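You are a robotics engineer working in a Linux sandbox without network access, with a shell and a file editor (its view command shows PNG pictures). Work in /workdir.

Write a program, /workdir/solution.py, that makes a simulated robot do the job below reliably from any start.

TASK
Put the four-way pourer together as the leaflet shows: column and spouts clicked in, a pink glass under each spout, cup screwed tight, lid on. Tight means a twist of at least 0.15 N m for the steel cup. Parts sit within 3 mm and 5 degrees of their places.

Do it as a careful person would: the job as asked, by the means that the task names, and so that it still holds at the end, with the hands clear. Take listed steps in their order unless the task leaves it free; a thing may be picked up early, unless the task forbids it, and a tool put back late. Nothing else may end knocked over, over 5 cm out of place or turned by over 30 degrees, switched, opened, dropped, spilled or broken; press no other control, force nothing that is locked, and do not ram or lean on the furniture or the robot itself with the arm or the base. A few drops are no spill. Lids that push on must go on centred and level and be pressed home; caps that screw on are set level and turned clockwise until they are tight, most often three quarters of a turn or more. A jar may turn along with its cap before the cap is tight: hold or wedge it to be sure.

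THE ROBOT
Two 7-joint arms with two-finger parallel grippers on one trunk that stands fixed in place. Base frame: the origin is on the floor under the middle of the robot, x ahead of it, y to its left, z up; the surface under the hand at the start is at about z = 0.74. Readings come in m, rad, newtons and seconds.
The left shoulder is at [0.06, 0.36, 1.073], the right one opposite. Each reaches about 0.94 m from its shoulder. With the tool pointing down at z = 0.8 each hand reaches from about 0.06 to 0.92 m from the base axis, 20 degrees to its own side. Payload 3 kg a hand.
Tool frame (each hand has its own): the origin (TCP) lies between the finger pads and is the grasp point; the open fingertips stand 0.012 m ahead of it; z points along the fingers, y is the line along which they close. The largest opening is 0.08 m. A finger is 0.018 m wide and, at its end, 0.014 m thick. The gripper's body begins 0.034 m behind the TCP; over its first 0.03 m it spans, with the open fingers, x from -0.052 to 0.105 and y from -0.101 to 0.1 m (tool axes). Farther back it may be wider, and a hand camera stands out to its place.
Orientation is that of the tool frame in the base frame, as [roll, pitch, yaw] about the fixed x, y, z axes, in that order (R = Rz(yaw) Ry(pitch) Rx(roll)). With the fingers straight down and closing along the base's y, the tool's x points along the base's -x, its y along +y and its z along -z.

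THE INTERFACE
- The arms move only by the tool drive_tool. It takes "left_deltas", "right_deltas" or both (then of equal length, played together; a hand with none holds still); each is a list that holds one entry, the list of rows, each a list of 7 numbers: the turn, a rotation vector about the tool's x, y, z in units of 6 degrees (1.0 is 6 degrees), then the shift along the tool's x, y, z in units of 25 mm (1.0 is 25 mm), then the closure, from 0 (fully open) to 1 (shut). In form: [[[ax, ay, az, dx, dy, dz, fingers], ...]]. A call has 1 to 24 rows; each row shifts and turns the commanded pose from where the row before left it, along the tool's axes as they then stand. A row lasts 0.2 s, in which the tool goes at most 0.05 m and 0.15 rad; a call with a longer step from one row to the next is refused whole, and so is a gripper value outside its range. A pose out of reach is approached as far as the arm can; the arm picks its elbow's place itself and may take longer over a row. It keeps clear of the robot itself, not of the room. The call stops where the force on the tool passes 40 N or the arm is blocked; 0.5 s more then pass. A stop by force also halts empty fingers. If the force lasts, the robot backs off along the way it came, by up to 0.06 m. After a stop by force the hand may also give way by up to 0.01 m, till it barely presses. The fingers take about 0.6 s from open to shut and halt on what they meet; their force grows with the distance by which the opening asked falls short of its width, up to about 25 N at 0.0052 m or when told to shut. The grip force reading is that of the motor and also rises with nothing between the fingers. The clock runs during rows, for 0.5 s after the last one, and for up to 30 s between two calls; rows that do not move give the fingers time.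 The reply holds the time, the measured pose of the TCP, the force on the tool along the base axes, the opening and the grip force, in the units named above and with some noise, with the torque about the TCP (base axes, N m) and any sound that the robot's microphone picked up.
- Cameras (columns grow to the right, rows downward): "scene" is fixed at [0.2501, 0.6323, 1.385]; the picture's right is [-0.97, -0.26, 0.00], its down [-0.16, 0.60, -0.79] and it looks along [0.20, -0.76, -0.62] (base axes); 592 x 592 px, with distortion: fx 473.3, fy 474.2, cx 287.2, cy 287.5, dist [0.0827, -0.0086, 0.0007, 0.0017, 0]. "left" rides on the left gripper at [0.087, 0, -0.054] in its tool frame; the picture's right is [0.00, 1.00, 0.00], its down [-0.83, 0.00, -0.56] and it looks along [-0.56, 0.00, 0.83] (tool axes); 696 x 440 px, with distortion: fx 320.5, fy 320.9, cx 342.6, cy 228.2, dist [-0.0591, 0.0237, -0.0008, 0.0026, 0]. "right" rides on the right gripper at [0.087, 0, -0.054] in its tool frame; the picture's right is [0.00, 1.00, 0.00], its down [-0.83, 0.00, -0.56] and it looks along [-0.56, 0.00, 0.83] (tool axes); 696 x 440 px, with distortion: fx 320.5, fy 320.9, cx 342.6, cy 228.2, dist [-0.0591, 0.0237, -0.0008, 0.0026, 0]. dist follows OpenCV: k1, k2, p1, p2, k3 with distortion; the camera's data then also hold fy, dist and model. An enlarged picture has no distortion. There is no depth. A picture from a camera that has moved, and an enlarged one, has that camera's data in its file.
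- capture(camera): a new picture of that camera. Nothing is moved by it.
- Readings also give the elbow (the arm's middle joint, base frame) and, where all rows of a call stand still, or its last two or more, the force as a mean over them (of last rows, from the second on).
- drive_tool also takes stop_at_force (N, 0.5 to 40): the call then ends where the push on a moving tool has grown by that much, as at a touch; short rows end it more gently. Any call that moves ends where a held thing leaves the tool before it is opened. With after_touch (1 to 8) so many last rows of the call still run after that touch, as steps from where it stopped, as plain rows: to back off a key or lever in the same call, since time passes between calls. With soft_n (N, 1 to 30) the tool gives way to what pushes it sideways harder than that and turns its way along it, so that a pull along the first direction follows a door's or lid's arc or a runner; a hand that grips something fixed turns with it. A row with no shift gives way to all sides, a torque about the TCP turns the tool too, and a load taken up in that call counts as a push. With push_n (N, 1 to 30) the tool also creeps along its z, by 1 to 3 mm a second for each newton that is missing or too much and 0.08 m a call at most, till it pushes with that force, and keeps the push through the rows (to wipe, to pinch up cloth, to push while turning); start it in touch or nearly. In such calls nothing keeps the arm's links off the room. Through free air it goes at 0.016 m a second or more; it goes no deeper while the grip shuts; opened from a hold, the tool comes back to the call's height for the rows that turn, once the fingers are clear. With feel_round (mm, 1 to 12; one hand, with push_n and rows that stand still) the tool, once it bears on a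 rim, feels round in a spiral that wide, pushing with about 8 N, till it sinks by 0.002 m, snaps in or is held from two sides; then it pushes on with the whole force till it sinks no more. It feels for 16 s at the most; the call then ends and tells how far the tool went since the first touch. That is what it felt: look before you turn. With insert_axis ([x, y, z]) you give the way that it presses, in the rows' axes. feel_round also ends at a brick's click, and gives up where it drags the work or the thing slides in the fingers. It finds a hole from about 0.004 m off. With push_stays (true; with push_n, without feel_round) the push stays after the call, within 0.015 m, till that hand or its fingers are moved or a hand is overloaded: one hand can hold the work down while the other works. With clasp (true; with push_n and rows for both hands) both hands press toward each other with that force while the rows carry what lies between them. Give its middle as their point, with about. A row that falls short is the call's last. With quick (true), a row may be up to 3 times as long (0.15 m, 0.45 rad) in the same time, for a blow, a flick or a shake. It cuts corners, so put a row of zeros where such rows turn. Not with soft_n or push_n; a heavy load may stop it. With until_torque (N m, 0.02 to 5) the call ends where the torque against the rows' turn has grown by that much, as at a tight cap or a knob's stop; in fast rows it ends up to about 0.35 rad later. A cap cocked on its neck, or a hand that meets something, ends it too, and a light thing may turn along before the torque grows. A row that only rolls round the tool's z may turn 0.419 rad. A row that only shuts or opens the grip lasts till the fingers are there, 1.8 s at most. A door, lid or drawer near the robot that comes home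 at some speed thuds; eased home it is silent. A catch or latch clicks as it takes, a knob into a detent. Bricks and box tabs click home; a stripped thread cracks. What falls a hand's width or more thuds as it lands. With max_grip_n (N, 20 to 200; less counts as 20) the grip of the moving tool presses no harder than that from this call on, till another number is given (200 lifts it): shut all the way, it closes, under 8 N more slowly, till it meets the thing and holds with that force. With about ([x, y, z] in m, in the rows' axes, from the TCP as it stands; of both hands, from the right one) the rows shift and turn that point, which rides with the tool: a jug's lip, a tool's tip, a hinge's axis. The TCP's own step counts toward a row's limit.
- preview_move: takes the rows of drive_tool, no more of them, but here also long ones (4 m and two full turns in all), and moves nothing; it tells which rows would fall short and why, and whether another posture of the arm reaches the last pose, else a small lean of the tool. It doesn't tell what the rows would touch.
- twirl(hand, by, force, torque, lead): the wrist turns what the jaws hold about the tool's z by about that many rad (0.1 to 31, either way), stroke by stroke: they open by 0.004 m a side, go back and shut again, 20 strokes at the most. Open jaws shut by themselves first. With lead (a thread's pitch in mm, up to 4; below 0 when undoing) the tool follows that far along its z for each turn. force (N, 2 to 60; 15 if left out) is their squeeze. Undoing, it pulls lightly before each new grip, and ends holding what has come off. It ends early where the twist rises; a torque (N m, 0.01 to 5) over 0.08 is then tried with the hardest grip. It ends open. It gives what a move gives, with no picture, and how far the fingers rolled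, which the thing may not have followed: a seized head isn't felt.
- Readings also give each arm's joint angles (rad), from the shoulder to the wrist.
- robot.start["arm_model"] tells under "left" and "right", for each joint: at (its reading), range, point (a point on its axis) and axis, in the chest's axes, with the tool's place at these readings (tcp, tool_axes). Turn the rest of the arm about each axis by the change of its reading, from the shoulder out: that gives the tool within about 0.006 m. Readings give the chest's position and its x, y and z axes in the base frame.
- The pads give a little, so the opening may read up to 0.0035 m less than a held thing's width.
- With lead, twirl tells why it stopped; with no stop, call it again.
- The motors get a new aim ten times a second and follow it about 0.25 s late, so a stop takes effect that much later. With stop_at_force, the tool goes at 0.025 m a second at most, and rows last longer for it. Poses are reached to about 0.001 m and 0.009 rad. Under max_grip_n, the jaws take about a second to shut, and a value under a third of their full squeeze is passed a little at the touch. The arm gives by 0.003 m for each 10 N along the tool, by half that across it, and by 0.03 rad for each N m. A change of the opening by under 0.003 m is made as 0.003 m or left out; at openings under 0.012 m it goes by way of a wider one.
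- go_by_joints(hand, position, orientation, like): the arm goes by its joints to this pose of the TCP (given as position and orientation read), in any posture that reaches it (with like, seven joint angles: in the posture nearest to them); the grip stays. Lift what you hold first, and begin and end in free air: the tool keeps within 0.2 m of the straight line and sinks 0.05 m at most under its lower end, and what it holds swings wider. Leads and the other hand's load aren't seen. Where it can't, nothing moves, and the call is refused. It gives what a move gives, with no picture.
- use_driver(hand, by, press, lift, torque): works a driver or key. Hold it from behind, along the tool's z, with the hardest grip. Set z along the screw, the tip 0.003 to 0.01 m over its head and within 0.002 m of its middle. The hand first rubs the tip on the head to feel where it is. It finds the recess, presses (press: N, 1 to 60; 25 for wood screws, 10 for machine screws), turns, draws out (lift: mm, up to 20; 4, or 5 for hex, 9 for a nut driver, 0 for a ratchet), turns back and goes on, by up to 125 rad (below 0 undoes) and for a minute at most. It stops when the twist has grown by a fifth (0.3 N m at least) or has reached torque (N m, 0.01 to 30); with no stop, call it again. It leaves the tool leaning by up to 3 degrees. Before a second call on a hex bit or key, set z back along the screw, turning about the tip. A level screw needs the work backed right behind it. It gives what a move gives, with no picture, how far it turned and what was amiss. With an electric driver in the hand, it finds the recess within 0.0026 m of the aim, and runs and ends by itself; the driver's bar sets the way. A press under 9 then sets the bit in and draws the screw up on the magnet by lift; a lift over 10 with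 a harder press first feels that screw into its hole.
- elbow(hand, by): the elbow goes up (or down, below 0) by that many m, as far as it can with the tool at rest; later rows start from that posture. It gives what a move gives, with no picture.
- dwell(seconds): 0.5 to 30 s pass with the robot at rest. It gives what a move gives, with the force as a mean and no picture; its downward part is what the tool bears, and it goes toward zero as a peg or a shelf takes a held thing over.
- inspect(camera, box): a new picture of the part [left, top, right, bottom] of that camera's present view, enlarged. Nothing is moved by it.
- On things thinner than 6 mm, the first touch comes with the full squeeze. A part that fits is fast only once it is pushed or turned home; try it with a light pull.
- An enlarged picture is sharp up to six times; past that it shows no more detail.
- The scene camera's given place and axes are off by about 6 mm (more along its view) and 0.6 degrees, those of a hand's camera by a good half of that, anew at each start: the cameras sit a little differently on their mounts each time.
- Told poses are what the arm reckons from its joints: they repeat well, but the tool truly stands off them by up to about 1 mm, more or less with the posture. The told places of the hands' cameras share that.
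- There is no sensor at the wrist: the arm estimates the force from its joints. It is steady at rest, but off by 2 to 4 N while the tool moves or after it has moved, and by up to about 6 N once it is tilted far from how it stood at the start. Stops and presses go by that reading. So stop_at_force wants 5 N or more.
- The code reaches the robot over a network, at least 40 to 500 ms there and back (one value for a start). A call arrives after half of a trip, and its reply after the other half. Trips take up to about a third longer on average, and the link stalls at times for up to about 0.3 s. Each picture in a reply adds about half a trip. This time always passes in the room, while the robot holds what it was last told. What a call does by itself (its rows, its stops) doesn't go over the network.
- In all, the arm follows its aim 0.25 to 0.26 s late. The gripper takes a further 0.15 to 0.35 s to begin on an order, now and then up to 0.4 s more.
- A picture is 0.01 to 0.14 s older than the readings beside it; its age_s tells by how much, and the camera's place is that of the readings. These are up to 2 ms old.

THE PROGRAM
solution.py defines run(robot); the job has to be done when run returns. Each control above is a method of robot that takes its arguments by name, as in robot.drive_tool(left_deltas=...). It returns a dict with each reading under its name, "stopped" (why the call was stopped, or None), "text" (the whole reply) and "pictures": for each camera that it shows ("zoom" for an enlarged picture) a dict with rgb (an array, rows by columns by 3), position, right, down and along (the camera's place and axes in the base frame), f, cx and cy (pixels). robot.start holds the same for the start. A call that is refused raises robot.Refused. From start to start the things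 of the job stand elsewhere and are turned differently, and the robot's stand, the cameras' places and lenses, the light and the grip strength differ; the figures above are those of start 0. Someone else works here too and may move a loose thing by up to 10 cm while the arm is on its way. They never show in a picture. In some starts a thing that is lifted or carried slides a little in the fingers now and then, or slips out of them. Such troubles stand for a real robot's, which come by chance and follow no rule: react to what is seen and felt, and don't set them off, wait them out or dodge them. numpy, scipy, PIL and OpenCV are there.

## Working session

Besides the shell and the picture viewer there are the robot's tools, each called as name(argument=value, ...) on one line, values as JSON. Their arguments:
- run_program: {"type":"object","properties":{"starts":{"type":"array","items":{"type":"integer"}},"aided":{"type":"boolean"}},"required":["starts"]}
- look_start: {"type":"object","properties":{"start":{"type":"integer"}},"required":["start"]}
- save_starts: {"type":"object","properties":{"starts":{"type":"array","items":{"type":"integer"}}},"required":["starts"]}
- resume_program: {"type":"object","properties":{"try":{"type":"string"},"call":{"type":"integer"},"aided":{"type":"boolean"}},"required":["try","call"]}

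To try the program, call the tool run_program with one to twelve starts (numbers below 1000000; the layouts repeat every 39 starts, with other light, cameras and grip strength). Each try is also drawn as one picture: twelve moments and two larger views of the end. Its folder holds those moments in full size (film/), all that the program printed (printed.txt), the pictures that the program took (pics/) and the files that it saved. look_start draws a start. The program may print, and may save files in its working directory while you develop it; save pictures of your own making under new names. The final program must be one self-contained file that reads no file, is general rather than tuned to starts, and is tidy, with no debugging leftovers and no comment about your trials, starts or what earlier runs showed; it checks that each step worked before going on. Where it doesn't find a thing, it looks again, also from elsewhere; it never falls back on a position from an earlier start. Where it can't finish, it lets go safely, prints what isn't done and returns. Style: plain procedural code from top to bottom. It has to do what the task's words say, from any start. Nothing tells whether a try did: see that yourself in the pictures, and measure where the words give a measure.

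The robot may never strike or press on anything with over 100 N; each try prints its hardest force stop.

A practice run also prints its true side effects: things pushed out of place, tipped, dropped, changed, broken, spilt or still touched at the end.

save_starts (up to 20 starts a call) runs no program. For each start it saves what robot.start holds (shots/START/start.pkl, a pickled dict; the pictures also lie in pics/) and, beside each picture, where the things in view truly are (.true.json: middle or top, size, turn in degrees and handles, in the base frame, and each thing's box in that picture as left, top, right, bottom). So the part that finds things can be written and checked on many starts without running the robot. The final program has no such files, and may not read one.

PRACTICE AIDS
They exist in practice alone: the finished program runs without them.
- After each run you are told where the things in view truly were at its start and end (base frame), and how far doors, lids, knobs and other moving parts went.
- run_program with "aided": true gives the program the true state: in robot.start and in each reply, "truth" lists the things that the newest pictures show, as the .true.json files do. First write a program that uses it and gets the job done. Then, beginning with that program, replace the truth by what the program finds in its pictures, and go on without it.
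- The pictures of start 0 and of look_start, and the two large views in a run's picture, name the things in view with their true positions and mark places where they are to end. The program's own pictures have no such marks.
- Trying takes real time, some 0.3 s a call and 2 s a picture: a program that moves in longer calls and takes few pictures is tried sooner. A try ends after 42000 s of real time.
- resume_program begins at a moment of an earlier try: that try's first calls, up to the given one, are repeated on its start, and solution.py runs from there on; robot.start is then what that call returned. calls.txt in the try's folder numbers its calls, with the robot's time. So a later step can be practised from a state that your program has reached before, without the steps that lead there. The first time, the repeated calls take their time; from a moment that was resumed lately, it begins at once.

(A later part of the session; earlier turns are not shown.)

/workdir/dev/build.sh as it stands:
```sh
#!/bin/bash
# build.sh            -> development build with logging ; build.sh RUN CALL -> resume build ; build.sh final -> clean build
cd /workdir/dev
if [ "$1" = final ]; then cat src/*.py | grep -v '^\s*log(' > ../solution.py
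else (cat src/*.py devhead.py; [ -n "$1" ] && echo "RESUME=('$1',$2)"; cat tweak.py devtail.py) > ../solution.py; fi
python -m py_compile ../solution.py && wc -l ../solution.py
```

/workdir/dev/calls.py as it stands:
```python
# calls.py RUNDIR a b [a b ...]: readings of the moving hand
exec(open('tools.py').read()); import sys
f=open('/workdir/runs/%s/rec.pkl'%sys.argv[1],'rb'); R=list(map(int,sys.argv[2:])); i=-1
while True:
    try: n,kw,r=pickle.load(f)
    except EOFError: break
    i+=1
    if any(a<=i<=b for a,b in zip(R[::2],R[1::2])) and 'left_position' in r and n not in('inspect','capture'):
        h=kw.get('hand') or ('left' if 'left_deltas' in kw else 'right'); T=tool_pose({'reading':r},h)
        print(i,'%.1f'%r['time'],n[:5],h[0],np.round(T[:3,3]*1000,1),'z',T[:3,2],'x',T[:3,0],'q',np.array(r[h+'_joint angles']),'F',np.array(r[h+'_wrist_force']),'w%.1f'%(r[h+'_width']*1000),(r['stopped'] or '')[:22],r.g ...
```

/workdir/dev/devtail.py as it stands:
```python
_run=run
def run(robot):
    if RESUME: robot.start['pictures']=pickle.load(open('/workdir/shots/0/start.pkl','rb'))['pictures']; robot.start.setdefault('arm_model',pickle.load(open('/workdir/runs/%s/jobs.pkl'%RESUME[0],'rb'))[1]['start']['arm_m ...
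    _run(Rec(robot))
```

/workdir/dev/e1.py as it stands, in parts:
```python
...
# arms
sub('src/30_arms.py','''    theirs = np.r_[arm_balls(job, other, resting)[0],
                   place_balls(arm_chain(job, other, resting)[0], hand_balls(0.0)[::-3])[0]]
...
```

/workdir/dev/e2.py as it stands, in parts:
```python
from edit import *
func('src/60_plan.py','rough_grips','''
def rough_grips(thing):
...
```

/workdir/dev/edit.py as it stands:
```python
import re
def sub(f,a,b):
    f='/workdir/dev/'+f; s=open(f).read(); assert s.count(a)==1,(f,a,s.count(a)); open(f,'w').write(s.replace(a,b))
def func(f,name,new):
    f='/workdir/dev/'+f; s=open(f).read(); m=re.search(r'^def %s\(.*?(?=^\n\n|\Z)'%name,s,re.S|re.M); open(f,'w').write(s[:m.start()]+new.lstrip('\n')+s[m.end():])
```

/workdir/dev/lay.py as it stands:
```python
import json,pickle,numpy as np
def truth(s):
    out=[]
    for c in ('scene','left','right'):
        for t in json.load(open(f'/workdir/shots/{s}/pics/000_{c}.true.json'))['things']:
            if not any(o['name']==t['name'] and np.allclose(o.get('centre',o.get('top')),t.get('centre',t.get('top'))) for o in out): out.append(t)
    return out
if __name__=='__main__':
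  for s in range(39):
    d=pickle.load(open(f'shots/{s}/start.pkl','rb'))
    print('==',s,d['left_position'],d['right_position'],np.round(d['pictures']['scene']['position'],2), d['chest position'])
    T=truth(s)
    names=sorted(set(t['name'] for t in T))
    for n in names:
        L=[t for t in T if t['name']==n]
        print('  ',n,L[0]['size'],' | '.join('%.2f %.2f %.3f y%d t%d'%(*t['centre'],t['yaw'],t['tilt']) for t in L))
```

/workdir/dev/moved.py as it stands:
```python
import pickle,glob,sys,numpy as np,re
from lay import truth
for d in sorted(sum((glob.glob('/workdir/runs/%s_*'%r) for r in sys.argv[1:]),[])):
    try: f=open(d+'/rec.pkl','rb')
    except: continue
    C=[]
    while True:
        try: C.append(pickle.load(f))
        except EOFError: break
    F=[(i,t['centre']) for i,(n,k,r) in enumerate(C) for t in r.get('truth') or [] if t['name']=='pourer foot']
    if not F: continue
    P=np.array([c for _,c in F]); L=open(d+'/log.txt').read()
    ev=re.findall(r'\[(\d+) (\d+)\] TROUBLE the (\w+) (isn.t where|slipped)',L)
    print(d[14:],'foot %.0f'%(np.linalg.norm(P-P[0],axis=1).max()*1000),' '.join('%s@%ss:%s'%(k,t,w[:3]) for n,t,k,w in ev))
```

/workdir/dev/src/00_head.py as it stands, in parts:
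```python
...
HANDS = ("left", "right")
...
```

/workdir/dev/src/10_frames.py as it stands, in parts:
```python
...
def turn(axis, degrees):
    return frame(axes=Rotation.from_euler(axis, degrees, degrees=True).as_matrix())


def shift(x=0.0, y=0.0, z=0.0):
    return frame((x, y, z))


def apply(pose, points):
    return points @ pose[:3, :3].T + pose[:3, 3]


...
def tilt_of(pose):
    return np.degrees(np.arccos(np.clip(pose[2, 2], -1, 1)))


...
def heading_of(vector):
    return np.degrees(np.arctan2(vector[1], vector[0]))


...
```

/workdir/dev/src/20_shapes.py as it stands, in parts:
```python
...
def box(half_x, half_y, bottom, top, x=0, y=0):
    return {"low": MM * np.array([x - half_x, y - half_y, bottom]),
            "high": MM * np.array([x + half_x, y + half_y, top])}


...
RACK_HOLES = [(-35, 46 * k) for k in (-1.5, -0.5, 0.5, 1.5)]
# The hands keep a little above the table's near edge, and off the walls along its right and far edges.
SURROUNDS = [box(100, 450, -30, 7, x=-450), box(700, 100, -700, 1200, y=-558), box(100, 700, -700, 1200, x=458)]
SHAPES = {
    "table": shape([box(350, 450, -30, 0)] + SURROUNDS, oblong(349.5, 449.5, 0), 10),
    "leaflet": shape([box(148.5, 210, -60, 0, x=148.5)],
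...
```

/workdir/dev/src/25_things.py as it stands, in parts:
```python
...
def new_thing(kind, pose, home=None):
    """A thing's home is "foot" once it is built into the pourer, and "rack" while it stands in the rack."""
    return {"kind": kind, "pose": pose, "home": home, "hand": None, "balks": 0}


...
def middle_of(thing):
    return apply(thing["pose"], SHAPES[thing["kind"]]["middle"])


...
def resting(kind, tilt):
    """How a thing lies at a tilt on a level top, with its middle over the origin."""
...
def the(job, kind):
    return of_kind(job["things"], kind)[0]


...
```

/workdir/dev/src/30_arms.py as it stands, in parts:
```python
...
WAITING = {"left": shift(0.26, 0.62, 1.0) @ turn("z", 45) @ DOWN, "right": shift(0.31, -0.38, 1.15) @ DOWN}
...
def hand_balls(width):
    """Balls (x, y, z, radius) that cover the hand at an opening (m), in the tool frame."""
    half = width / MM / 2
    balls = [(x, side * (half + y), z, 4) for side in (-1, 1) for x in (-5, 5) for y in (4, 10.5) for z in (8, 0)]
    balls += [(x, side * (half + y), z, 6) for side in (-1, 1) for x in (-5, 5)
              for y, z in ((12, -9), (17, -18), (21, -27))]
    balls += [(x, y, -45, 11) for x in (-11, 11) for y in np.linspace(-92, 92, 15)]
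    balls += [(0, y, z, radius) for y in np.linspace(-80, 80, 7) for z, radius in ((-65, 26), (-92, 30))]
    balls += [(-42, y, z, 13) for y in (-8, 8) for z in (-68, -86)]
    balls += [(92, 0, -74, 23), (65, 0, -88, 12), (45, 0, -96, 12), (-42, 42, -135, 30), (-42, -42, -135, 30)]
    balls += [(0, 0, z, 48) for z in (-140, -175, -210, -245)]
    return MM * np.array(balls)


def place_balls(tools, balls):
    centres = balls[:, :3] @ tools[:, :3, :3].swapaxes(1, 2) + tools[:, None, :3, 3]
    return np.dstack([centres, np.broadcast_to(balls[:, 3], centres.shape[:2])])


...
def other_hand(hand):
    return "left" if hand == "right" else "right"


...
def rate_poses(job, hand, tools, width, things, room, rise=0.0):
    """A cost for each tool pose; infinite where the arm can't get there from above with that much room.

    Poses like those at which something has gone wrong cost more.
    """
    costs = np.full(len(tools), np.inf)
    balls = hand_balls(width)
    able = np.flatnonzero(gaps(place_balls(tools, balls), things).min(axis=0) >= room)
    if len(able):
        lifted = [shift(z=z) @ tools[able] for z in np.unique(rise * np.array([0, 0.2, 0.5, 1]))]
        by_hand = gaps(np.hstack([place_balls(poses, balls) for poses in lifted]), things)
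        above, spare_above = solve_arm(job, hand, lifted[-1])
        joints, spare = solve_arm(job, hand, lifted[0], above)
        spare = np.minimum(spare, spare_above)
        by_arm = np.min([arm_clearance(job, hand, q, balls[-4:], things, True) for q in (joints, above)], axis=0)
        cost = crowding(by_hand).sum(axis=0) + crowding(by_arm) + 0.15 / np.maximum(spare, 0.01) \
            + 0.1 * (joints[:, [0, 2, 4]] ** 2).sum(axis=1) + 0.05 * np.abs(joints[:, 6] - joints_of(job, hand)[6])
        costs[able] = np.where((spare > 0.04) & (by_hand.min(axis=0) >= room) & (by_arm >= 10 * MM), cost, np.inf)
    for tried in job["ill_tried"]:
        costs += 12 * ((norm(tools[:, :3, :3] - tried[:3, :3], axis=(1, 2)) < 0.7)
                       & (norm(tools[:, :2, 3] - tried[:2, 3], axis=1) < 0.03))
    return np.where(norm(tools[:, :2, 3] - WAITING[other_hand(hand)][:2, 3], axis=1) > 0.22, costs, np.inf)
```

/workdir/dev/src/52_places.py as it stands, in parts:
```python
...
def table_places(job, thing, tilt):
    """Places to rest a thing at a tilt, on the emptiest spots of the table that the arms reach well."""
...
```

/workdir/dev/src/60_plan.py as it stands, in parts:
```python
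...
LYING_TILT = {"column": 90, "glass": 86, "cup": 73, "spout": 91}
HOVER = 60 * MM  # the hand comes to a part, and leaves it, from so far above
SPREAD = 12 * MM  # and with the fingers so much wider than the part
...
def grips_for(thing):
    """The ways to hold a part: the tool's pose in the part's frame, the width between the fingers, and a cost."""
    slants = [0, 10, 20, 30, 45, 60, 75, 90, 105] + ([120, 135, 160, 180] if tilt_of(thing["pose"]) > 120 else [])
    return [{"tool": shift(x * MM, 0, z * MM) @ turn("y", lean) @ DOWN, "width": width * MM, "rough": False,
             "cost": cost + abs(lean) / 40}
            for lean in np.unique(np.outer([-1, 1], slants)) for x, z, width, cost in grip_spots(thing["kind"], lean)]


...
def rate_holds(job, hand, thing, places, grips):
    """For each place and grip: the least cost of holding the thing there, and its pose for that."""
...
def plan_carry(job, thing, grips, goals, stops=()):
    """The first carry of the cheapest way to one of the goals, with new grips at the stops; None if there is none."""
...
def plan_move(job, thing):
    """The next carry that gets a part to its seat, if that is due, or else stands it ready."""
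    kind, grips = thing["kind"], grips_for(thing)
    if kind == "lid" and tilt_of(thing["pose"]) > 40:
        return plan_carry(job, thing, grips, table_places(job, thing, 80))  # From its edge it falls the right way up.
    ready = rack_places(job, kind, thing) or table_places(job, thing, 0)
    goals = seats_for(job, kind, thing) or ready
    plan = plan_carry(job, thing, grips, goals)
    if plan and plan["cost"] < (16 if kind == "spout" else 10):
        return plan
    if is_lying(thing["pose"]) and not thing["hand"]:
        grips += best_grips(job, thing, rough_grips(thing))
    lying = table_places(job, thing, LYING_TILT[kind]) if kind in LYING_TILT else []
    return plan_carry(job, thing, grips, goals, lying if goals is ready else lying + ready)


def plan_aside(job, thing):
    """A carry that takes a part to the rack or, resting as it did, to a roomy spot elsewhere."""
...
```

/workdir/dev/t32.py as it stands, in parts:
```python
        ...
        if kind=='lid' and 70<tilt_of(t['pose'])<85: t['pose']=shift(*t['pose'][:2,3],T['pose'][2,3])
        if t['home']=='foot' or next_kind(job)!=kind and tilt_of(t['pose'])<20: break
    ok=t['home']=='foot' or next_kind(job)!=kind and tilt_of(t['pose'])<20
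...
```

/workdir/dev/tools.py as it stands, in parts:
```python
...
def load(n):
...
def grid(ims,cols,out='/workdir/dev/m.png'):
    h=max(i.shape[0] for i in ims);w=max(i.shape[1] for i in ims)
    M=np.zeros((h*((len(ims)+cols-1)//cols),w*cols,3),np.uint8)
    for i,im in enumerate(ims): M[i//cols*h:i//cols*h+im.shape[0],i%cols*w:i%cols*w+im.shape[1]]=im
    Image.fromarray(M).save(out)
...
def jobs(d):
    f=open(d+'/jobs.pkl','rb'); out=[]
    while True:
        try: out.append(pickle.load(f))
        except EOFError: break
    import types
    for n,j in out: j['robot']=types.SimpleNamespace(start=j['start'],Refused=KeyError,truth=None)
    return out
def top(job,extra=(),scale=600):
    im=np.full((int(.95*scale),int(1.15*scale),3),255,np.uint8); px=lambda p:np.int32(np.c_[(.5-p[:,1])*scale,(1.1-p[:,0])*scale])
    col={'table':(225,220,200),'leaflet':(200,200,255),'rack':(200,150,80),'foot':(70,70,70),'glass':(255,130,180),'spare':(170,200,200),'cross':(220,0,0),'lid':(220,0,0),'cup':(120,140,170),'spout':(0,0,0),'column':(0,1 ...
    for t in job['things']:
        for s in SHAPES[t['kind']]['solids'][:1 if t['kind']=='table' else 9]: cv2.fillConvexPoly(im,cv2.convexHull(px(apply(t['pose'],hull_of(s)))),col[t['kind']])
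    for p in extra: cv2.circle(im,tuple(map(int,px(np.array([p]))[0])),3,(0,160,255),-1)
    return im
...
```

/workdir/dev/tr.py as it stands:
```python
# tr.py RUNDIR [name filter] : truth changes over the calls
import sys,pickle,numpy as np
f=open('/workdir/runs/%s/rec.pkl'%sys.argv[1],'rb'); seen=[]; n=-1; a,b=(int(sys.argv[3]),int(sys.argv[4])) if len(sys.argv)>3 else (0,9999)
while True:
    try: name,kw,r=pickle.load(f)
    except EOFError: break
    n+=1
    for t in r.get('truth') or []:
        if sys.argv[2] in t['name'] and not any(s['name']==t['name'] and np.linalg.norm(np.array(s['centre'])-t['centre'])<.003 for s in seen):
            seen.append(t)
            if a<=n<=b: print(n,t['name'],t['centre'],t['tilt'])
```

```bash
cd /workdir/dev && export OMP_NUM_THREADS=1; ./L 033_start93 'PICK|TROUBLE|propped|examine spout|glimpse spout|search spout' 175 | sed -n '/slipped/,$p' | head -34; python tr.py 033_start93 spout 90 440 | head
```

```text
[112 199] TROUBLE the spout slipped out of the fingers
[129 224] glimpse spout None 0.53
[129 224] glimpse spout None 0.514
[129 224] glimpse spout None 0.531
[129 224] glimpse spout rack 0.061
[129 224] glimpse spout rack 0.094
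[129 224] glimpse spout rack 0.102
[129 224] glimpse spout rack 0.11
[129 224] search spout 91 [60, 76, 67, 46, 42, 32, 38, 41, 45, 36, 33, 34]
[129 224] examine spout [0.93 0.14 0.75] [0. 0. 0. 0. 0. 0.] [0. 0. 0. 0. 0.] ERR [258.7 184.2 -8.5] tilt 91/180 
[132 234] examine spout [0.92 0.14 0.75] [-0. 0. 4.34 -0.15 -9.38 0.] [0.17 0.15 0.13 0.13 0.12] ERR [238.5 173.1 -8.5] tilt 91/180 
[135 239] examine spout [0.68 -0.05 0.75] [0. 0. -2.09 -0.81 -0.93 0.] [0.21 0.2 0.2 0.2 0.2] ERR [-9.3 3.5 -8.5] tilt 91/180 
[135 239] search spout 180 [114, 53, 41, 39, 34, 47, 27, 40, 38, 31, 47, 27, 50, 30, 23, 27, 31, 24]
[136 239] examine spout [0.68 -0.05 0.75] [-0. 0. 0.08 -0.14 -0.82 0.] [0.94] ERR [0.1 0.3 0.4] tilt 180/180 
[136 239] PICK spout left 29.978 lean 120 tilt 60 0.018 [0.68 -0.05 0.75] to table
[140 250] examine spout [0.68 -0.05 0.75] [-0. 0. 0.39 -0.06 0.44 0.] [0.89] ERR [0.1 0.7 0.4] tilt 180/180 
[143 255] TROUBLE the spout has something in the hand's way
[160 282] glimpse spout None 0.478
[160 282] glimpse spout None 0.503
[160 282] glimpse spout None 0.409
[160 282] glimpse spout rack 0.069
[160 282] glimpse spout rack 0.073
[160 282] glimpse spout rack 0.054
[160 282] glimpse spout rack 0.129
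[160 282] search spout 91 [62, 50, 51, 36, 37, 35, 33, 31, 51]
[162 287] examine spout [0.68 -0.05 0.75] [0. -0. 1.02 -1.49 -0.95 0.] [0.22 0.21 0.21 0.21 0.2] ERR [-7.6 -6.3 -8.5] tilt 91/180 
[166 293] propped spout [0.67 -0.51 0.75] [0.32 0.31 0.25 0.24 0.24] ERR [165.4 -365.2 21.1] tilt 88/91
[170 305] propped spout [0.65 -0.54 0.75] [0.57 0.36 0.29 0.27 0.21] ERR [160.6 -390. 15.2] tilt 85/91
[170 305] search spout 180 [119, 48, 43, 44, 44, 38, 31, 30, 24, 26, 27, 26, 22, 23, 19, 19, 25, 20, 19, 31, 18, 18]
[172 312] examine spout [0.68 -0.05 0.75] [0. 0. -0. 0.81 -1.23 0.] [0.91] ERR [0.4 -0.3 0.4] tilt 180/180 
[172 312] PICK spout left 41.938 lean 120 tilt 60 0.018 [0.68 -0.05 0.75] to table
[177 324] examine spout [0.68 -0.05 0.75] [0. 0. 0.17 -1.22 0.88 0.] [0.87] ERR [-0.8 0.6 0.4] tilt 180/180 
[180 329] TROUBLE the spout has something in the hand's way
[197 356] glimpse spout None 0.467
93 spout [0.591, -0.071, 0.799] 91
94 spout [0.612, -0.033, 0.79] 91
97 spout [0.612, -0.033, 0.758] 91
98 spout [0.613, -0.032, 0.749] 91
111 spout [0.708, -0.052, 0.798] 91
112 spout [0.675, -0.055, 0.759] 171
113 spout [0.676, -0.052, 0.758] 180
```

```bash
cd /workdir/dev && export OMP_NUM_THREADS=1; for n in $(grep "something in the hand" ../runs/033_start93/log.txt | sed -E 's/\[([0-9]+) .*/\1/' | head -6); do python calls.py 033_start93 $((n-1)) $n | cut -c1-150; done; ./L 033_start93 'PICK' 120 | tail -9; python - <<'E'
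import pickle
f=open('/workdir/runs/033_start93/rec.pkl','rb'); C=[]
while True:
    try: C.append(pickle.load(f))
    except EOFError: break
for i in (142,143,179,180): print(C[i][2]['left_wrist_force'],C[i][2]['left_moment'])
E
```

```text
142 253.2 go_by l [679.1 -44.6 787.2] z [-0.33 -0.8  -0.5 ] x [-0.19 -0.46  0.87] q [0.2  1.13 0.26 1.22 0.93 1.12 0.94] F [-1.4  0.2 -0.1] w30.2   
143 255.4 drive l [679.4 -44.1 762.3] z [-0.32 -0.8  -0.5 ] x [-0.19 -0.47  0.86] q [0.21 1.18 0.26 1.18 0.93 1.1  0.93] F [-0.9 -1.   0.8] w30.2 stop
179 327.3 go_by l [677.9 -45.  787.1] z [-0.33 -0.8  -0.5 ] x [-0.19 -0.46  0.87] q [0.2  1.13 0.27 1.22 0.92 1.12 0.95] F [-1.1  0.1 -0.4] w30.2   
180 329.3 drive l [678.  -44.4 762.2] z [-0.32 -0.8  -0.5 ] x [-0.19 -0.47  0.86] q [0.2  1.19 0.27 1.19 0.92 1.1  0.93] F [-1.9 -0.8  0.5] w30.2 stop
214 394.7 go_by l [678.6 -44.3 787.6] z [-0.33 -0.8  -0.5 ] x [-0.19 -0.46  0.87] q [0.2  1.13 0.27 1.23 0.93 1.12 0.94] F [-1.7 -1.1 -1.5] w29.5   
215 396.8 drive l [679.1 -44.  762. ] z [-0.32 -0.8  -0.51] x [-0.19 -0.47  0.86] q [0.21 1.19 0.26 1.18 0.92 1.11 0.93] F [ 0.  -0.1  1.4] w29.5 stop
246 452.2 go_by l [678.7 -44.7 787.4] z [-0.33 -0.8  -0.5 ] x [-0.19 -0.46  0.87] q [0.19 1.13 0.28 1.22 0.91 1.12 0.95] F [-1.3 -0.4  0.5] w29.5   
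247 454.3 drive l [678.9 -44.1 762.2] z [-0.33 -0.8  -0.5 ] x [-0.19 -0.47  0.86] q [0.2  1.19 0.28 1.18 0.91 1.11 0.94] F [-0.7 -0.6  1.3] w29.5 stop
274 504.8 go_by l [678.6 -44.6 787.5] z [-0.33 -0.8  -0.5 ] x [-0.19 -0.46  0.87] q [0.2  1.13 0.26 1.22 0.93 1.13 0.95] F [-1.4 -1.4 -1. ] w29.9   
275 506.9 drive l [679.  -43.8 762.2] z [-0.32 -0.8  -0.5 ] x [-0.19 -0.46  0.86] q [0.21 1.18 0.26 1.19 0.93 1.11 0.93] F [-1.2 -1.2  0.9] w29.9 stop
308 571.4 go_by l [679.1 -44.6 786.8] z [-0.33 -0.8  -0.5 ] x [-0.19 -0.46  0.87] q [0.19 1.13 0.28 1.22 0.91 1.12 0.95] F [-1.6  0.   0.4] w30.2   
309 573.6 drive l [679.6 -43.8 762.2] z [-0.32 -0.8  -0.5 ] x [-0.19 -0.47  0.86] q [0.2  1.19 0.28 1.18 0.91 1.1  0.94] F [-0.1 -0.7  1.1] w30.2 stop
[172 312] PICK spout left 41.938 lean 120 tilt 60 0.018 [0.68 -0.05 0.75] to table
[208 383] PICK spout left 54.023 lean 120 tilt 60 0.018 [0.68 -0.05 0.75] to table
[239 434] PICK spout left 65.994 lean 120 tilt 60 0.018 [0.68 -0.05 0.75] to table
[267 488] PICK spout left 78.067 lean 120 tilt 60 0.018 [0.67 -0.05 0.75] to table
[302 560] PICK spout left 90.011 lean 120 tilt 60 0.018 [0.68 -0.05 0.75] to table
[333 613] PICK spout left 102.023 lean 120 tilt 60 0.018 [0.68 -0.05 0.75] to table
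[366 675] PICK spout left 114.01 lean 120 tilt 60 0.018 [0.68 -0.05 0.75] to table
[392 717] PICK spout left 125.927 lean 120 tilt 60 0.018 [0.68 -0.05 0.75] to table
[424 780] PICK spout left 137.995 lean 120 tilt 60 0.018 [0.68 -0.05 0.75] to table
[-1.4, 0.2, -0.1] [0.13, -0.07, 0.12]
[-0.9, -1.0, 0.8] [0.27, -0.09, 0.14]
[-1.1, 0.1, -0.4] [-0.04, -0.16, 0.12]
[-1.9, -0.8, 0.5] [0.27, -0.11, 0.27]
```

```bash
cd /workdir/dev && export OMP_NUM_THREADS=1; cat > lows.py <<'E'
# lowest hand poses reached: height of candidate hand corners over the table, with touch flag
import pickle,glob,sys,numpy as np
from scipy.spatial.transform import Rotation as R
out=[]
for d in sorted(glob.glob('/workdir/runs/0[123]*')):
    try: f=open(d+'/rec.pkl','rb')
    except: continue
    n=-1
    while True:
        try: name,kw,r=pickle.load(f)
        except EOFError: break
        n+=1
        if name!='drive_tool' or kw.get('stop_at_force')!=12: continue
        h='left' if 'left_deltas' in kw else 'right'
        M=R.from_euler('xyz',r[h+'_orientation']).as_matrix(); p=np.array(r[h+'_position'])
        c=p+M@[-.052,0,-.048]
        out.append(((c[2]-.74)*1000,d[14:],n,round(np.degrees(np.arccos(-M[2,2]))),round((p[2]-.74)*1000,1),np.round(c[:2],2).tolist(),bool(r['stopped'])))
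for o in sorted(out):
    if o[0]<9 or o[-1]: print('%.1f'%o[0],*o[1:])
print(len(out))
E
python lows.py | grep -v 033_start93 | head -40
```

```text
-6.8 033_start91 214 61 15.4 [0.55, 0.39] False
-6.3 033_start87 218 61 16.0 [0.44, 0.39] False
-5.9 026_start29 228 61 16.3 [0.36, 0.17] False
-5.7 026_start27 243 61 16.6 [0.37, -0.21] False
-5.7 026_start27 148 61 16.4 [0.37, -0.21] False
-5.7 026_start23 166 61 16.7 [0.32, -0.16] False
-5.7 026_start28 314 61 16.7 [0.3, -0.16] False
-5.2 028_start28 91 61 16.8 [0.31, -0.18] False
-5.0 026_start27 205 61 17.0 [0.37, -0.21] False
-4.5 026_start26 219 61 17.3 [0.36, 0.37] False
-3.6 028_start28 30 60 17.4 [0.32, -0.09] False
0.2 026_start28 262 60 21.7 [0.33, -0.09] True
1.4 026_start28 176 61 23.3 [0.33, -0.09] True
1.6 026_start28 235 61 23.6 [0.33, -0.09] True
1.8 026_start28 207 61 23.4 [0.33, -0.09] True
5.1 032_start77 273 56 21.4 [0.37, -0.1] False
6.1 033_start80 289 56 22.5 [0.4, -0.21] False
27.5 026_start25 196 60 48.2 [0.44, 0.12] True
100.5 032_start60 245 31 32.5 [0.39, 0.24] True
802
```

```bash
cd /workdir/dev && export OMP_NUM_THREADS=1; python - <<'E'
import sys; sys.path.insert(0,'/workdir/dev')
from edit import *
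sub('src/30_arms.py','''    balls += [(-42, y, z, 13) for y in (-8, 8) for z in (-68, -86)]
''','''    balls += [(-47, y, -52, 7.5) for y in (-13, 0, 13)] + [(-42, y, z, 13) for y in (-8, 8) for z in (-68, -86)]
''')
sub('src/20_shapes.py','''# The hands keep a little above the table's near edge, and off the walls along its right and far edges.
SURROUNDS = [box(100, 450, -30, 7, x=-450), box(700, 100, -700, 1200, y=-558), box(100, 700, -700, 1200, x=458)]
''','''WALLS = [box(700, 100, -700, 1200, y=-558), box(100, 700, -700, 1200, x=458)]  # at the table's right and far edges
''')
sub('src/20_shapes.py','+ SURROUNDS','+ WALLS')
sub('src/30_arms.py','''    for tried in job["ill_tried"]:
        costs += 12 * ((norm(tools[:, :3, :3] - tried[:3, :3], axis=(1, 2)) < 0.7)
                       & (norm(tools[:, :2, 3] - tried[:2, 3], axis=1) < 0.03))
    return np.where(norm(tools[:, :2, 3] - WAITING[other_hand(hand)][:2, 3], axis=1) > 0.22, costs, np.inf)
''','''    failures = sum((norm(tools[:, :3, :3] - tried[:3, :3], axis=(1, 2)) < 0.7)
                   & (norm(tools[:, :2, 3] - tried[:2, 3], axis=1) < 0.03) for tried in job["ill_tried"])
    unhindered = norm(tools[:, :2, 3] - WAITING[other_hand(hand)][:2, 3], axis=1) > 0.22
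    return np.where(unhindered & (failures < 3), costs + 12 * failures, np.inf)
''')
sub('src/30_arms.py','''Poses like those at which something has gone wrong cost more.''','''Poses like those at which something has gone wrong cost more, and are given up at the third time.''')
E
sed -i 's/next_kind(job)/(still_to_do(job)+[None])[0]/g' t32.py
cat > /tmp/t3.py <<'E'
import os; os.chdir('/workdir/dev')
exec(open('tools.py').read()); exec(open('devhead.py').read())
J=jobs('/workdir/runs/033_start93'); job=[j for n,j in J if n==143][0]; job['ill_tried']=[]
t=new_thing('spout',shift(.676,-.052,.74)@resting('spout',180)); job['things'].append(t)
for k in range(4):
    p=plan_move(job,t) or plan_aside(job,t)
    if not p: print('none'); break
    print(round(p['cost'],1),p['hand'],round(180-tilt_of(p['grip']['tool'])),p['to']['base']['kind'],round(tilt_of(p['to']['pose'])),p['to']['pose'][:3,3]); t['pose']=p['to']['pose']
    if p['to']['home']: break
E
python /tmp/t3.py; cat t32.py | head -40
```

```text
11.5 right 180 table 180 [ 0.53 -0.05  0.78]
11.2 right 180 table 180 [ 0.71 -0.01  0.78]
11.2 right 180 table 180 [ 0.53 -0.05  0.78]
11.2 right 180 table 180 [ 0.71 -0.01  0.78]
# planning after a part has fallen at random, from the states of real runs
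exec(open('tools.py').read()); exec(open('devhead.py').read()); log=lambda *a:None
seed=int(sys.argv[1]); N=int(sys.argv[2]); R={}; ims=[]
JJ=[j for run in [(23,s) for s in (6,8,11,13,14,15)]+[(21,2),(21,4),(21,5)] for n,j in jobs(rundir(run)) if any(t['hand'] for t in j['things'])]
import copy
for k in range(N):
    rng=np.random.default_rng(seed*1000+k); kind,tilt,_=RESTS[k%len(RESTS)]
    c=[j for j in JJ if any(t['hand'] and t['kind']==kind for t in j['things'])]; job=copy.deepcopy(c[rng.integers(len(c))])
    for t in job['things']: t['balks']=0
    t=[t for t in job['things'] if t['hand']][0]; a=t['pose'][:3,3].copy(); b=the(job,'foot')['pose'][:3,3]; t['hand']=None; T=the(job,'table')
    while True:
        p=a+rng.uniform()*(b-a)+rng.normal(size=3)*.08; t['pose']=shift(p[0],p[1],T['pose'][2,3])@turn('z',rng.uniform(0,360))@resting(kind,tilt)
        pts=np.r_[points_of(t),[middle_of(t)]]+[0,0,MM]
        if (np.abs(apply(inv(T['pose']),pts)[:,:2])<[.35,.45]).all() and gaps(np.c_[pts,np.zeros(len(pts))][None],obstacles(job,t)).min()>0: break
    im=top(job,[middle_of(t)],330); o=[]; t0=time.time()
    for i in range(6):
        plan=plan_move(job,t) or (plan_aside(job,t) if tilt_of(t['pose'])>20 else None)
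        if not plan: break
        t.update(pose=plan['to']['pose'],home=plan['to']['home']); o.append(int(plan['cost']))
        if kind=='lid' and 70<tilt_of(t['pose'])<85: t['pose']=shift(*t['pose'][:2,3],T['pose'][2,3])
        if t['home']=='foot' or (still_to_do(job)+[None])[0]!=kind and tilt_of(t['pose'])<20: break
    ok=t['home']=='foot' or (still_to_do(job)+[None])[0]!=kind and tilt_of(t['pose'])<20
    R.setdefault((kind,tilt),[]).append('%s%d/%ds'%('' if ok else 'FAIL',len(o),time.time()-t0))
    if not ok: ims.append(cv2.putText(im,'%d %s %d'%(k,kind,tilt),(5,20),0,.6,(0,0,0)))
for k in R: print(*k,*R[k])
if ims: grid(ims,4,'/workdir/dev/m%d.png'%seed)
```

```bash
cd /workdir/dev && export OMP_NUM_THREADS=1; cat > /tmp/t4.py <<'E'
import os; os.chdir('/workdir/dev')
exec(open('tools.py').read()); exec(open('devhead.py').read())
J=jobs('/workdir/runs/033_start93'); job=[j for n,j in J if n==143][0]; job['ill_tried']=[]
t=new_thing('spout',shift(.676,-.052,the(job,'table')['pose'][2,3])@resting('spout',180)); job['things'].append(t)
G=[g for g in grips_for(t) if 180-tilt_of(g['tool'])>100]; print([round(180-tilt_of(g['tool'])) for g in G])
for h in HANDS:
    print(rate_holds(job,h,t,[dict(t,lean=180)],G)[0], rate_holds(job,h,t,table_places(job,t,91),G)[0].min(0))
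for g in G:
    T=(t['pose']@g['tool'])[None]; B=place_balls(T,hand_balls(.03))[0]; i=(B[:,2]-B[:,3]).argmin(); print(hand_balls(.03)[i]*1000,(B[i,2]-B[i,3]-.74)*1000)
E
python /tmp/t4.py
```

```text
[180, 160, 135, 120, 105, 105, 120, 135, 160, 180]
[[2.01 3.09 3.25  inf  inf  inf  inf  inf 2.69 2.01]] [ inf  inf  inf 3.03 2.43 2.47 2.99 4.33  inf  inf]
[[1.98 2.82 4.46  inf  inf  inf  inf  inf 2.92 1.98]] [ inf  inf  inf 3.14 2.43 2.39 2.58 2.67  inf  inf]
[ -5. -19.   8.   4.] 4.8542870589290965
[ -5. -19.   8.   4.] 3.6266453760135375
[ -5. -19.   8.   4.] 3.6618989035039906
[-47.  -13.  -52.    7.5] -5.348906918939411
[-47.  -13.  -52.    7.5] -31.085636431326
[ 92.   0. -74.  23.] -84.35827962207875
[ 92.   0. -74.  23.] -48.820050089239395
[ 92.   0. -74.  23.] -18.873635002428777
[  5. -19.   8.   4.] 3.6266453760135375
[ -5. -19.   8.   4.] 4.8542870589290965
```

```bash
cd /workdir/dev && export OMP_NUM_THREADS=1; python - <<'E'
import sys; sys.path.insert(0,'/workdir/dev')
from edit import *
sub('src/60_plan.py','''    if kind == "lid" and tilt_of(thing["pose"]) > 40:
        return plan_carry(job, thing, grips, table_places(job, thing, 80))  # From its edge it falls the right way up.
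''','''    if kind in TIPPING_TILT and tilt_of(thing["origin"] if thing["hand"] else thing["pose"]) > 125:
        return plan_carry(job, thing, grips, table_places(job, thing, TIPPING_TILT[kind]))
''')
sub('src/60_plan.py','''HOVER = 60''','''TIPPING_TILT = {"lid": 80, "spout": 112}  # parts that can't be turned over in one grip tip the rest of the way
HOVER = 60''')
sub('t32.py','''        if t['home']=='foot' or (still''','''        if kind=='spout' and 105<tilt_of(t['pose'])<120: t['pose']=shift(*middle_of(t)[:2],T['pose'][2,3])@turn('z',heading_of(t['pose'][:,2]))@resting(kind,91)
        if t['home']=='foot' or (still''')
E
(timeout 560 python t32.py 5 75 > /tmp/a.txt 2>&1 & timeout 560 python t32.py 6 75 > /tmp/b.txt 2>&1; wait); paste /tmp/a.txt /tmp/b.txt
```

```text
Traceback (most recent call last):	Traceback (most recent call last):
  File "/workdir/dev/t32.py", line 17, in <module>	  File "/workdir/dev/t32.py", line 17, in <module>
    plan=plan_move(job,t) or (plan_aside(job,t) if tilt_of(t['pose'])>20 else None)	    plan=plan_move(job,t) or (plan_aside(job,t) if tilt_of(t['pose'])>20 else None)
  File "/workdir/dev/src/60_plan.py", line 130, in plan_move	  File "/workdir/dev/src/60_plan.py", line 130, in plan_move
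    plan = plan_carry(job, thing, grips, goals)	    plan = plan_carry(job, thing, grips, goals)
  File "/workdir/dev/src/60_plan.py", line 92, in plan_carry	  File "/workdir/dev/src/60_plan.py", line 92, in plan_carry
    taking, taken = rate_holds(job, hand, thing, places[:1], grips)	    taking, taken = rate_holds(job, hand, thing, places[:1], grips)
  File "/workdir/dev/src/60_plan.py", line 75, in rate_holds	  File "/workdir/dev/src/60_plan.py", line 75, in rate_holds
    rated = rate_poses(job, hand, tools, width + SPREAD, things, 0.5 * MM, HOVER) \	    rated = rate_poses(job, hand, tools, width + SPREAD, things, 0.5 * MM, HOVER) \
  File "/workdir/dev/src/30_arms.py", line 171, in rate_poses	  File "/workdir/dev/src/30_arms.py", line 171, in rate_poses
    failures = sum((norm(tools[:, :3, :3] - tried[:3, :3], axis=(1, 2)) < 0.7)	    failures = sum((norm(tools[:, :3, :3] - tried[:3, :3], axis=(1, 2)) < 0.7)
  File "/workdir/dev/src/30_arms.py", line 171, in <genexpr>	  File "/workdir/dev/src/30_arms.py", line 171, in <genexpr>
    failures = sum((norm(tools[:, :3, :3] - tried[:3, :3], axis=(1, 2)) < 0.7)	    failures = sum((norm(tools[:, :3, :3] - tried[:3, :3], axis=(1, 2)) < 0.7)
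TypeError: string indices must be integers, not 'tuple'	TypeError: string indices must be integers, not 'tuple'
```

```bash
cd /workdir/dev && export OMP_NUM_THREADS=1; sed -i "s/    for t in job\['things'\]: t\['balks'\]=0/    job['ill_tried']=[]\n    for t in job['things']: t['balks']=0/" t32.py
(timeout 560 python t32.py 5 75 > /tmp/a.txt 2>&1 & timeout 560 python t32.py 6 75 > /tmp/b.txt 2>&1; wait); paste /tmp/a.txt /tmp/b.txt | tail -15 | cut -c1-140
```

```text
cross 0 1/0s 1/0s 1/0s 1/0s 1/0s	cross 0 1/0s 1/0s 1/0s 1/0s 1/0s
lid 0 1/0s 1/0s 1/0s 1/0s 1/0s	lid 0 1/0s 1/0s 1/0s 1/0s 1/0s
glass 0 1/0s 1/0s 1/0s 1/0s 1/0s	glass 0 1/0s 1/0s 1/0s 1/0s 1/0s
cup 73 2/3s 1/0s 2/5s 1/0s 2/4s	cup 73 2/3s FAIL0/2s 2/4s 3/10s 1/0s
cup 0 1/1s 1/0s 1/0s 1/1s 1/0s	cup 0 1/1s 1/0s 1/0s 1/0s 2/3s
spout 91 2/2s 2/1s 2/2s 2/3s 2/2s	spout 91 3/6s 2/2s 1/1s 2/2s 2/2s
cup 90 2/3s 1/0s 1/0s 2/4s 3/10s	cup 90 2/4s 2/4s FAIL0/3s 1/4s 2/4s
glass 86 1/0s 1/0s 1/0s 1/0s 1/3s	glass 86 2/3s 1/0s 2/3s FAIL0/2s 2/2s
column 90 3/1s 2/1s 2/1s 2/0s 2/0s	column 90 3/2s 2/1s 3/1s 2/0s 3/1s
column 0 1/0s 1/0s 1/0s 1/0s 1/0s	column 0 1/0s 1/0s 1/0s 1/0s 1/0s
spout 180 3/3s 3/5s 3/3s 4/6s 4/5s	spout 180 3/2s 3/3s 3/3s 4/6s 3/3s
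cup 180 3/9s FAIL6/34s FAIL6/32s FAIL6/40s 3/10s	cup 180 FAIL6/45s FAIL6/34s 3/9s FAIL6/44s FAIL6/41s
glass 180 2/2s 3/7s 3/8s 2/2s 2/2s	glass 180 2/2s 2/2s 2/2s 2/2s 2/2s
lid 142 3/1s 2/0s 3/1s FAIL0/0s 2/0s	lid 142 2/0s 2/0s FAIL0/0s 2/1s 2/0s
lid 180 FAIL6/16s FAIL6/14s FAIL6/13s FAIL6/14s FAIL6/15s	lid 180 FAIL6/14s FAIL6/15s FAIL6/12s FAIL6/12s FAIL6/11s
```

```bash
cd /workdir/dev && export OMP_NUM_THREADS=1; python - <<'E'
import sys; sys.path.insert(0,'/workdir/dev')
from edit import *
sub('src/60_plan.py','''    if kind in TIPPING_TILT and tilt_of(thing["origin"] if thing["hand"] else thing["pose"]) > 125:
        return plan_carry(job, thing, grips, table_places(job, thing, TIPPING_TILT[kind]))
''','''    if kind in TIPPING_TILTS and tilt_of(thing["origin"] if thing["hand"] else thing["pose"]) > 125:
        plans = (plan_carry(job, thing, grips, table_places(job, thing, tilt)) for tilt in TIPPING_TILTS[kind])
        return next(filter(None, plans), None)
''')
sub('src/60_plan.py','''TIPPING_TILT = {"lid": 80, "spout": 112}  # parts that can't be turned over in one grip tip the rest of the way
''','''# An upside-down part can't be turned over in one grip: it is let go at such a tilt, and tips on from there.
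TIPPING_TILTS = {"cup": [90], "spout": [112], "lid": [80, 142]}
''')
E
sed -i 's/^for k in range(N):/for k in [k for k in range(N) if len(sys.argv)<4 or k%15 in eval(sys.argv[3])]:/' t32.py
(timeout 560 python t32.py 5 75 "(11,13,14)" > /tmp/a.txt 2>&1 & timeout 560 python t32.py 6 75 "(3,6,7,11,13,14)" > /tmp/b.txt 2>&1; wait); cat /tmp/a.txt /tmp/b.txt | tail -15 | cut -c1-140
```

```text
cup 180 4/10s 3/4s 4/8s 3/5s 4/11s
lid 142 3/1s 2/0s 3/0s FAIL0/0s 2/0s
lid 180 3/1s 3/1s 3/1s 3/1s 3/1s
cup 73 2/3s FAIL0/2s 2/4s 3/10s 1/0s
cup 90 2/5s 2/4s FAIL0/3s 1/4s 2/4s
glass 86 2/3s 1/0s 2/3s FAIL0/1s 2/3s
cup 180 2/0s 3/5s 4/11s 2/0s 2/0s
lid 142 2/0s 2/0s FAIL0/0s 2/0s 2/0s
lid 180 3/1s 3/0s 3/1s 3/1s 3/0s
```

View /workdir/dev/m6.png

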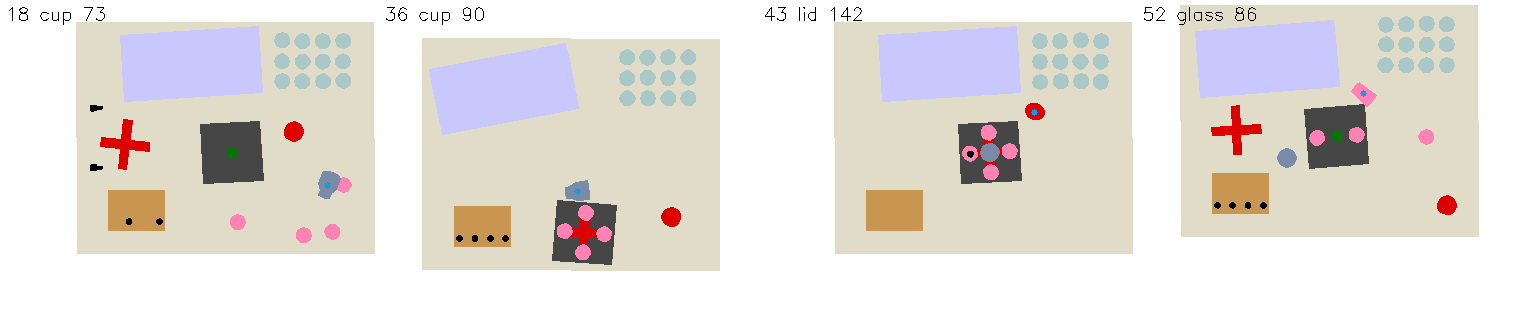

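```bash
cd /workdir/dev && export OMP_NUM_THREADS=1; (timeout 570 python t20.py 13 "range(0,39,2)" > /tmp/a.txt 2>&1 &  timeout 570 python t20.py 13 "range(1,39,2)" > /tmp/b.txt 2>&1; wait); cat /tmp/a.txt /tmp/b.txt | wc -l; cat /tmp/a.txt /tmp/b.txt | grep -vE '^[0-9]+ [0-9]+s [0-9]+ (1[0-9]|2[0-2]) ((sp|cu).>(ta|ra)[0-9]+R? ?)* *$' | cut -c1-150; ./build.sh
```

```text
39
14 26s 336 21 spR>ta26R spL>ta26R cuR>ta15 spR>cr10 
36 22s 325 20 spL>ra14 spR>ta27 spR>ta35R spR>ra16 spR>cr10 
11 30s 356 22 spL>ta26R cuR>ta11 spR>ta27 spR>ra14 Trouble: the right arm fell short of its aim
27 38s 255 16 spL>ra15 cuR>ta10 Trouble: the spout can't be taken where it seems to be
37 28s 335 21 spR>ta27R spL>ta27R spR>ra16 cuR>ta15 spL>cr11 
1720 ../solution.py
```

```bash
cd /workdir/dev && export OMP_NUM_THREADS=1; grep -B4 -A2 TROUBLE /tmp/f13/start11/log.txt | sed -E 's/ +/ /g' | cut -c1-140; cat > /tmp/t5.py <<'E'
import os; os.chdir('/workdir/dev')
exec(open('tools.py').read()); exec(open('devhead.py').read())
J=jobs('/tmp/f13/start27'); ims=[]
for n,job in (J[1],J[-2]):
    L=[t for t in job['things'] if t['kind']=='spout' and tilt_of(t['pose'])>20]
    ims.append(top(job,[middle_of(t) for t in L],520))
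for t in L: print(middle_of(t),heading_of(t['pose'][:,2]),apply(inv(the(job,'rack')['pose']),middle_of(t)),apply(inv(the(job,'foot')['pose']),middle_of(t)))
grid(ims,2)
E
python /tmp/t5.py
```

```text
[0 0] PICK spout right 27.853 lean 105 tilt 14 0.018 [0.32 0.25 0.75] to table
[0 0] examine spout [0.32 0.25 0.75] [0. 0. 0. 0. 0. 0.] [0.9 0.9 0.9 0.9 0.9] 
[0 0] lifted 0.017 0.1
[0 0] PUT spout table tilt 14 [ 0.41 -0.41 0.75]
[0 0] TROUBLE the right arm fell short of its aim
[0 0] --- cpu 114
[0 0] PUT spout table tilt 14 [ 0.44 -0.42 0.75]
[0.51 0.28 0.75] -111.47435208148755 [-0.    0.09  0.01] [0.3  0.15 0.01]
```

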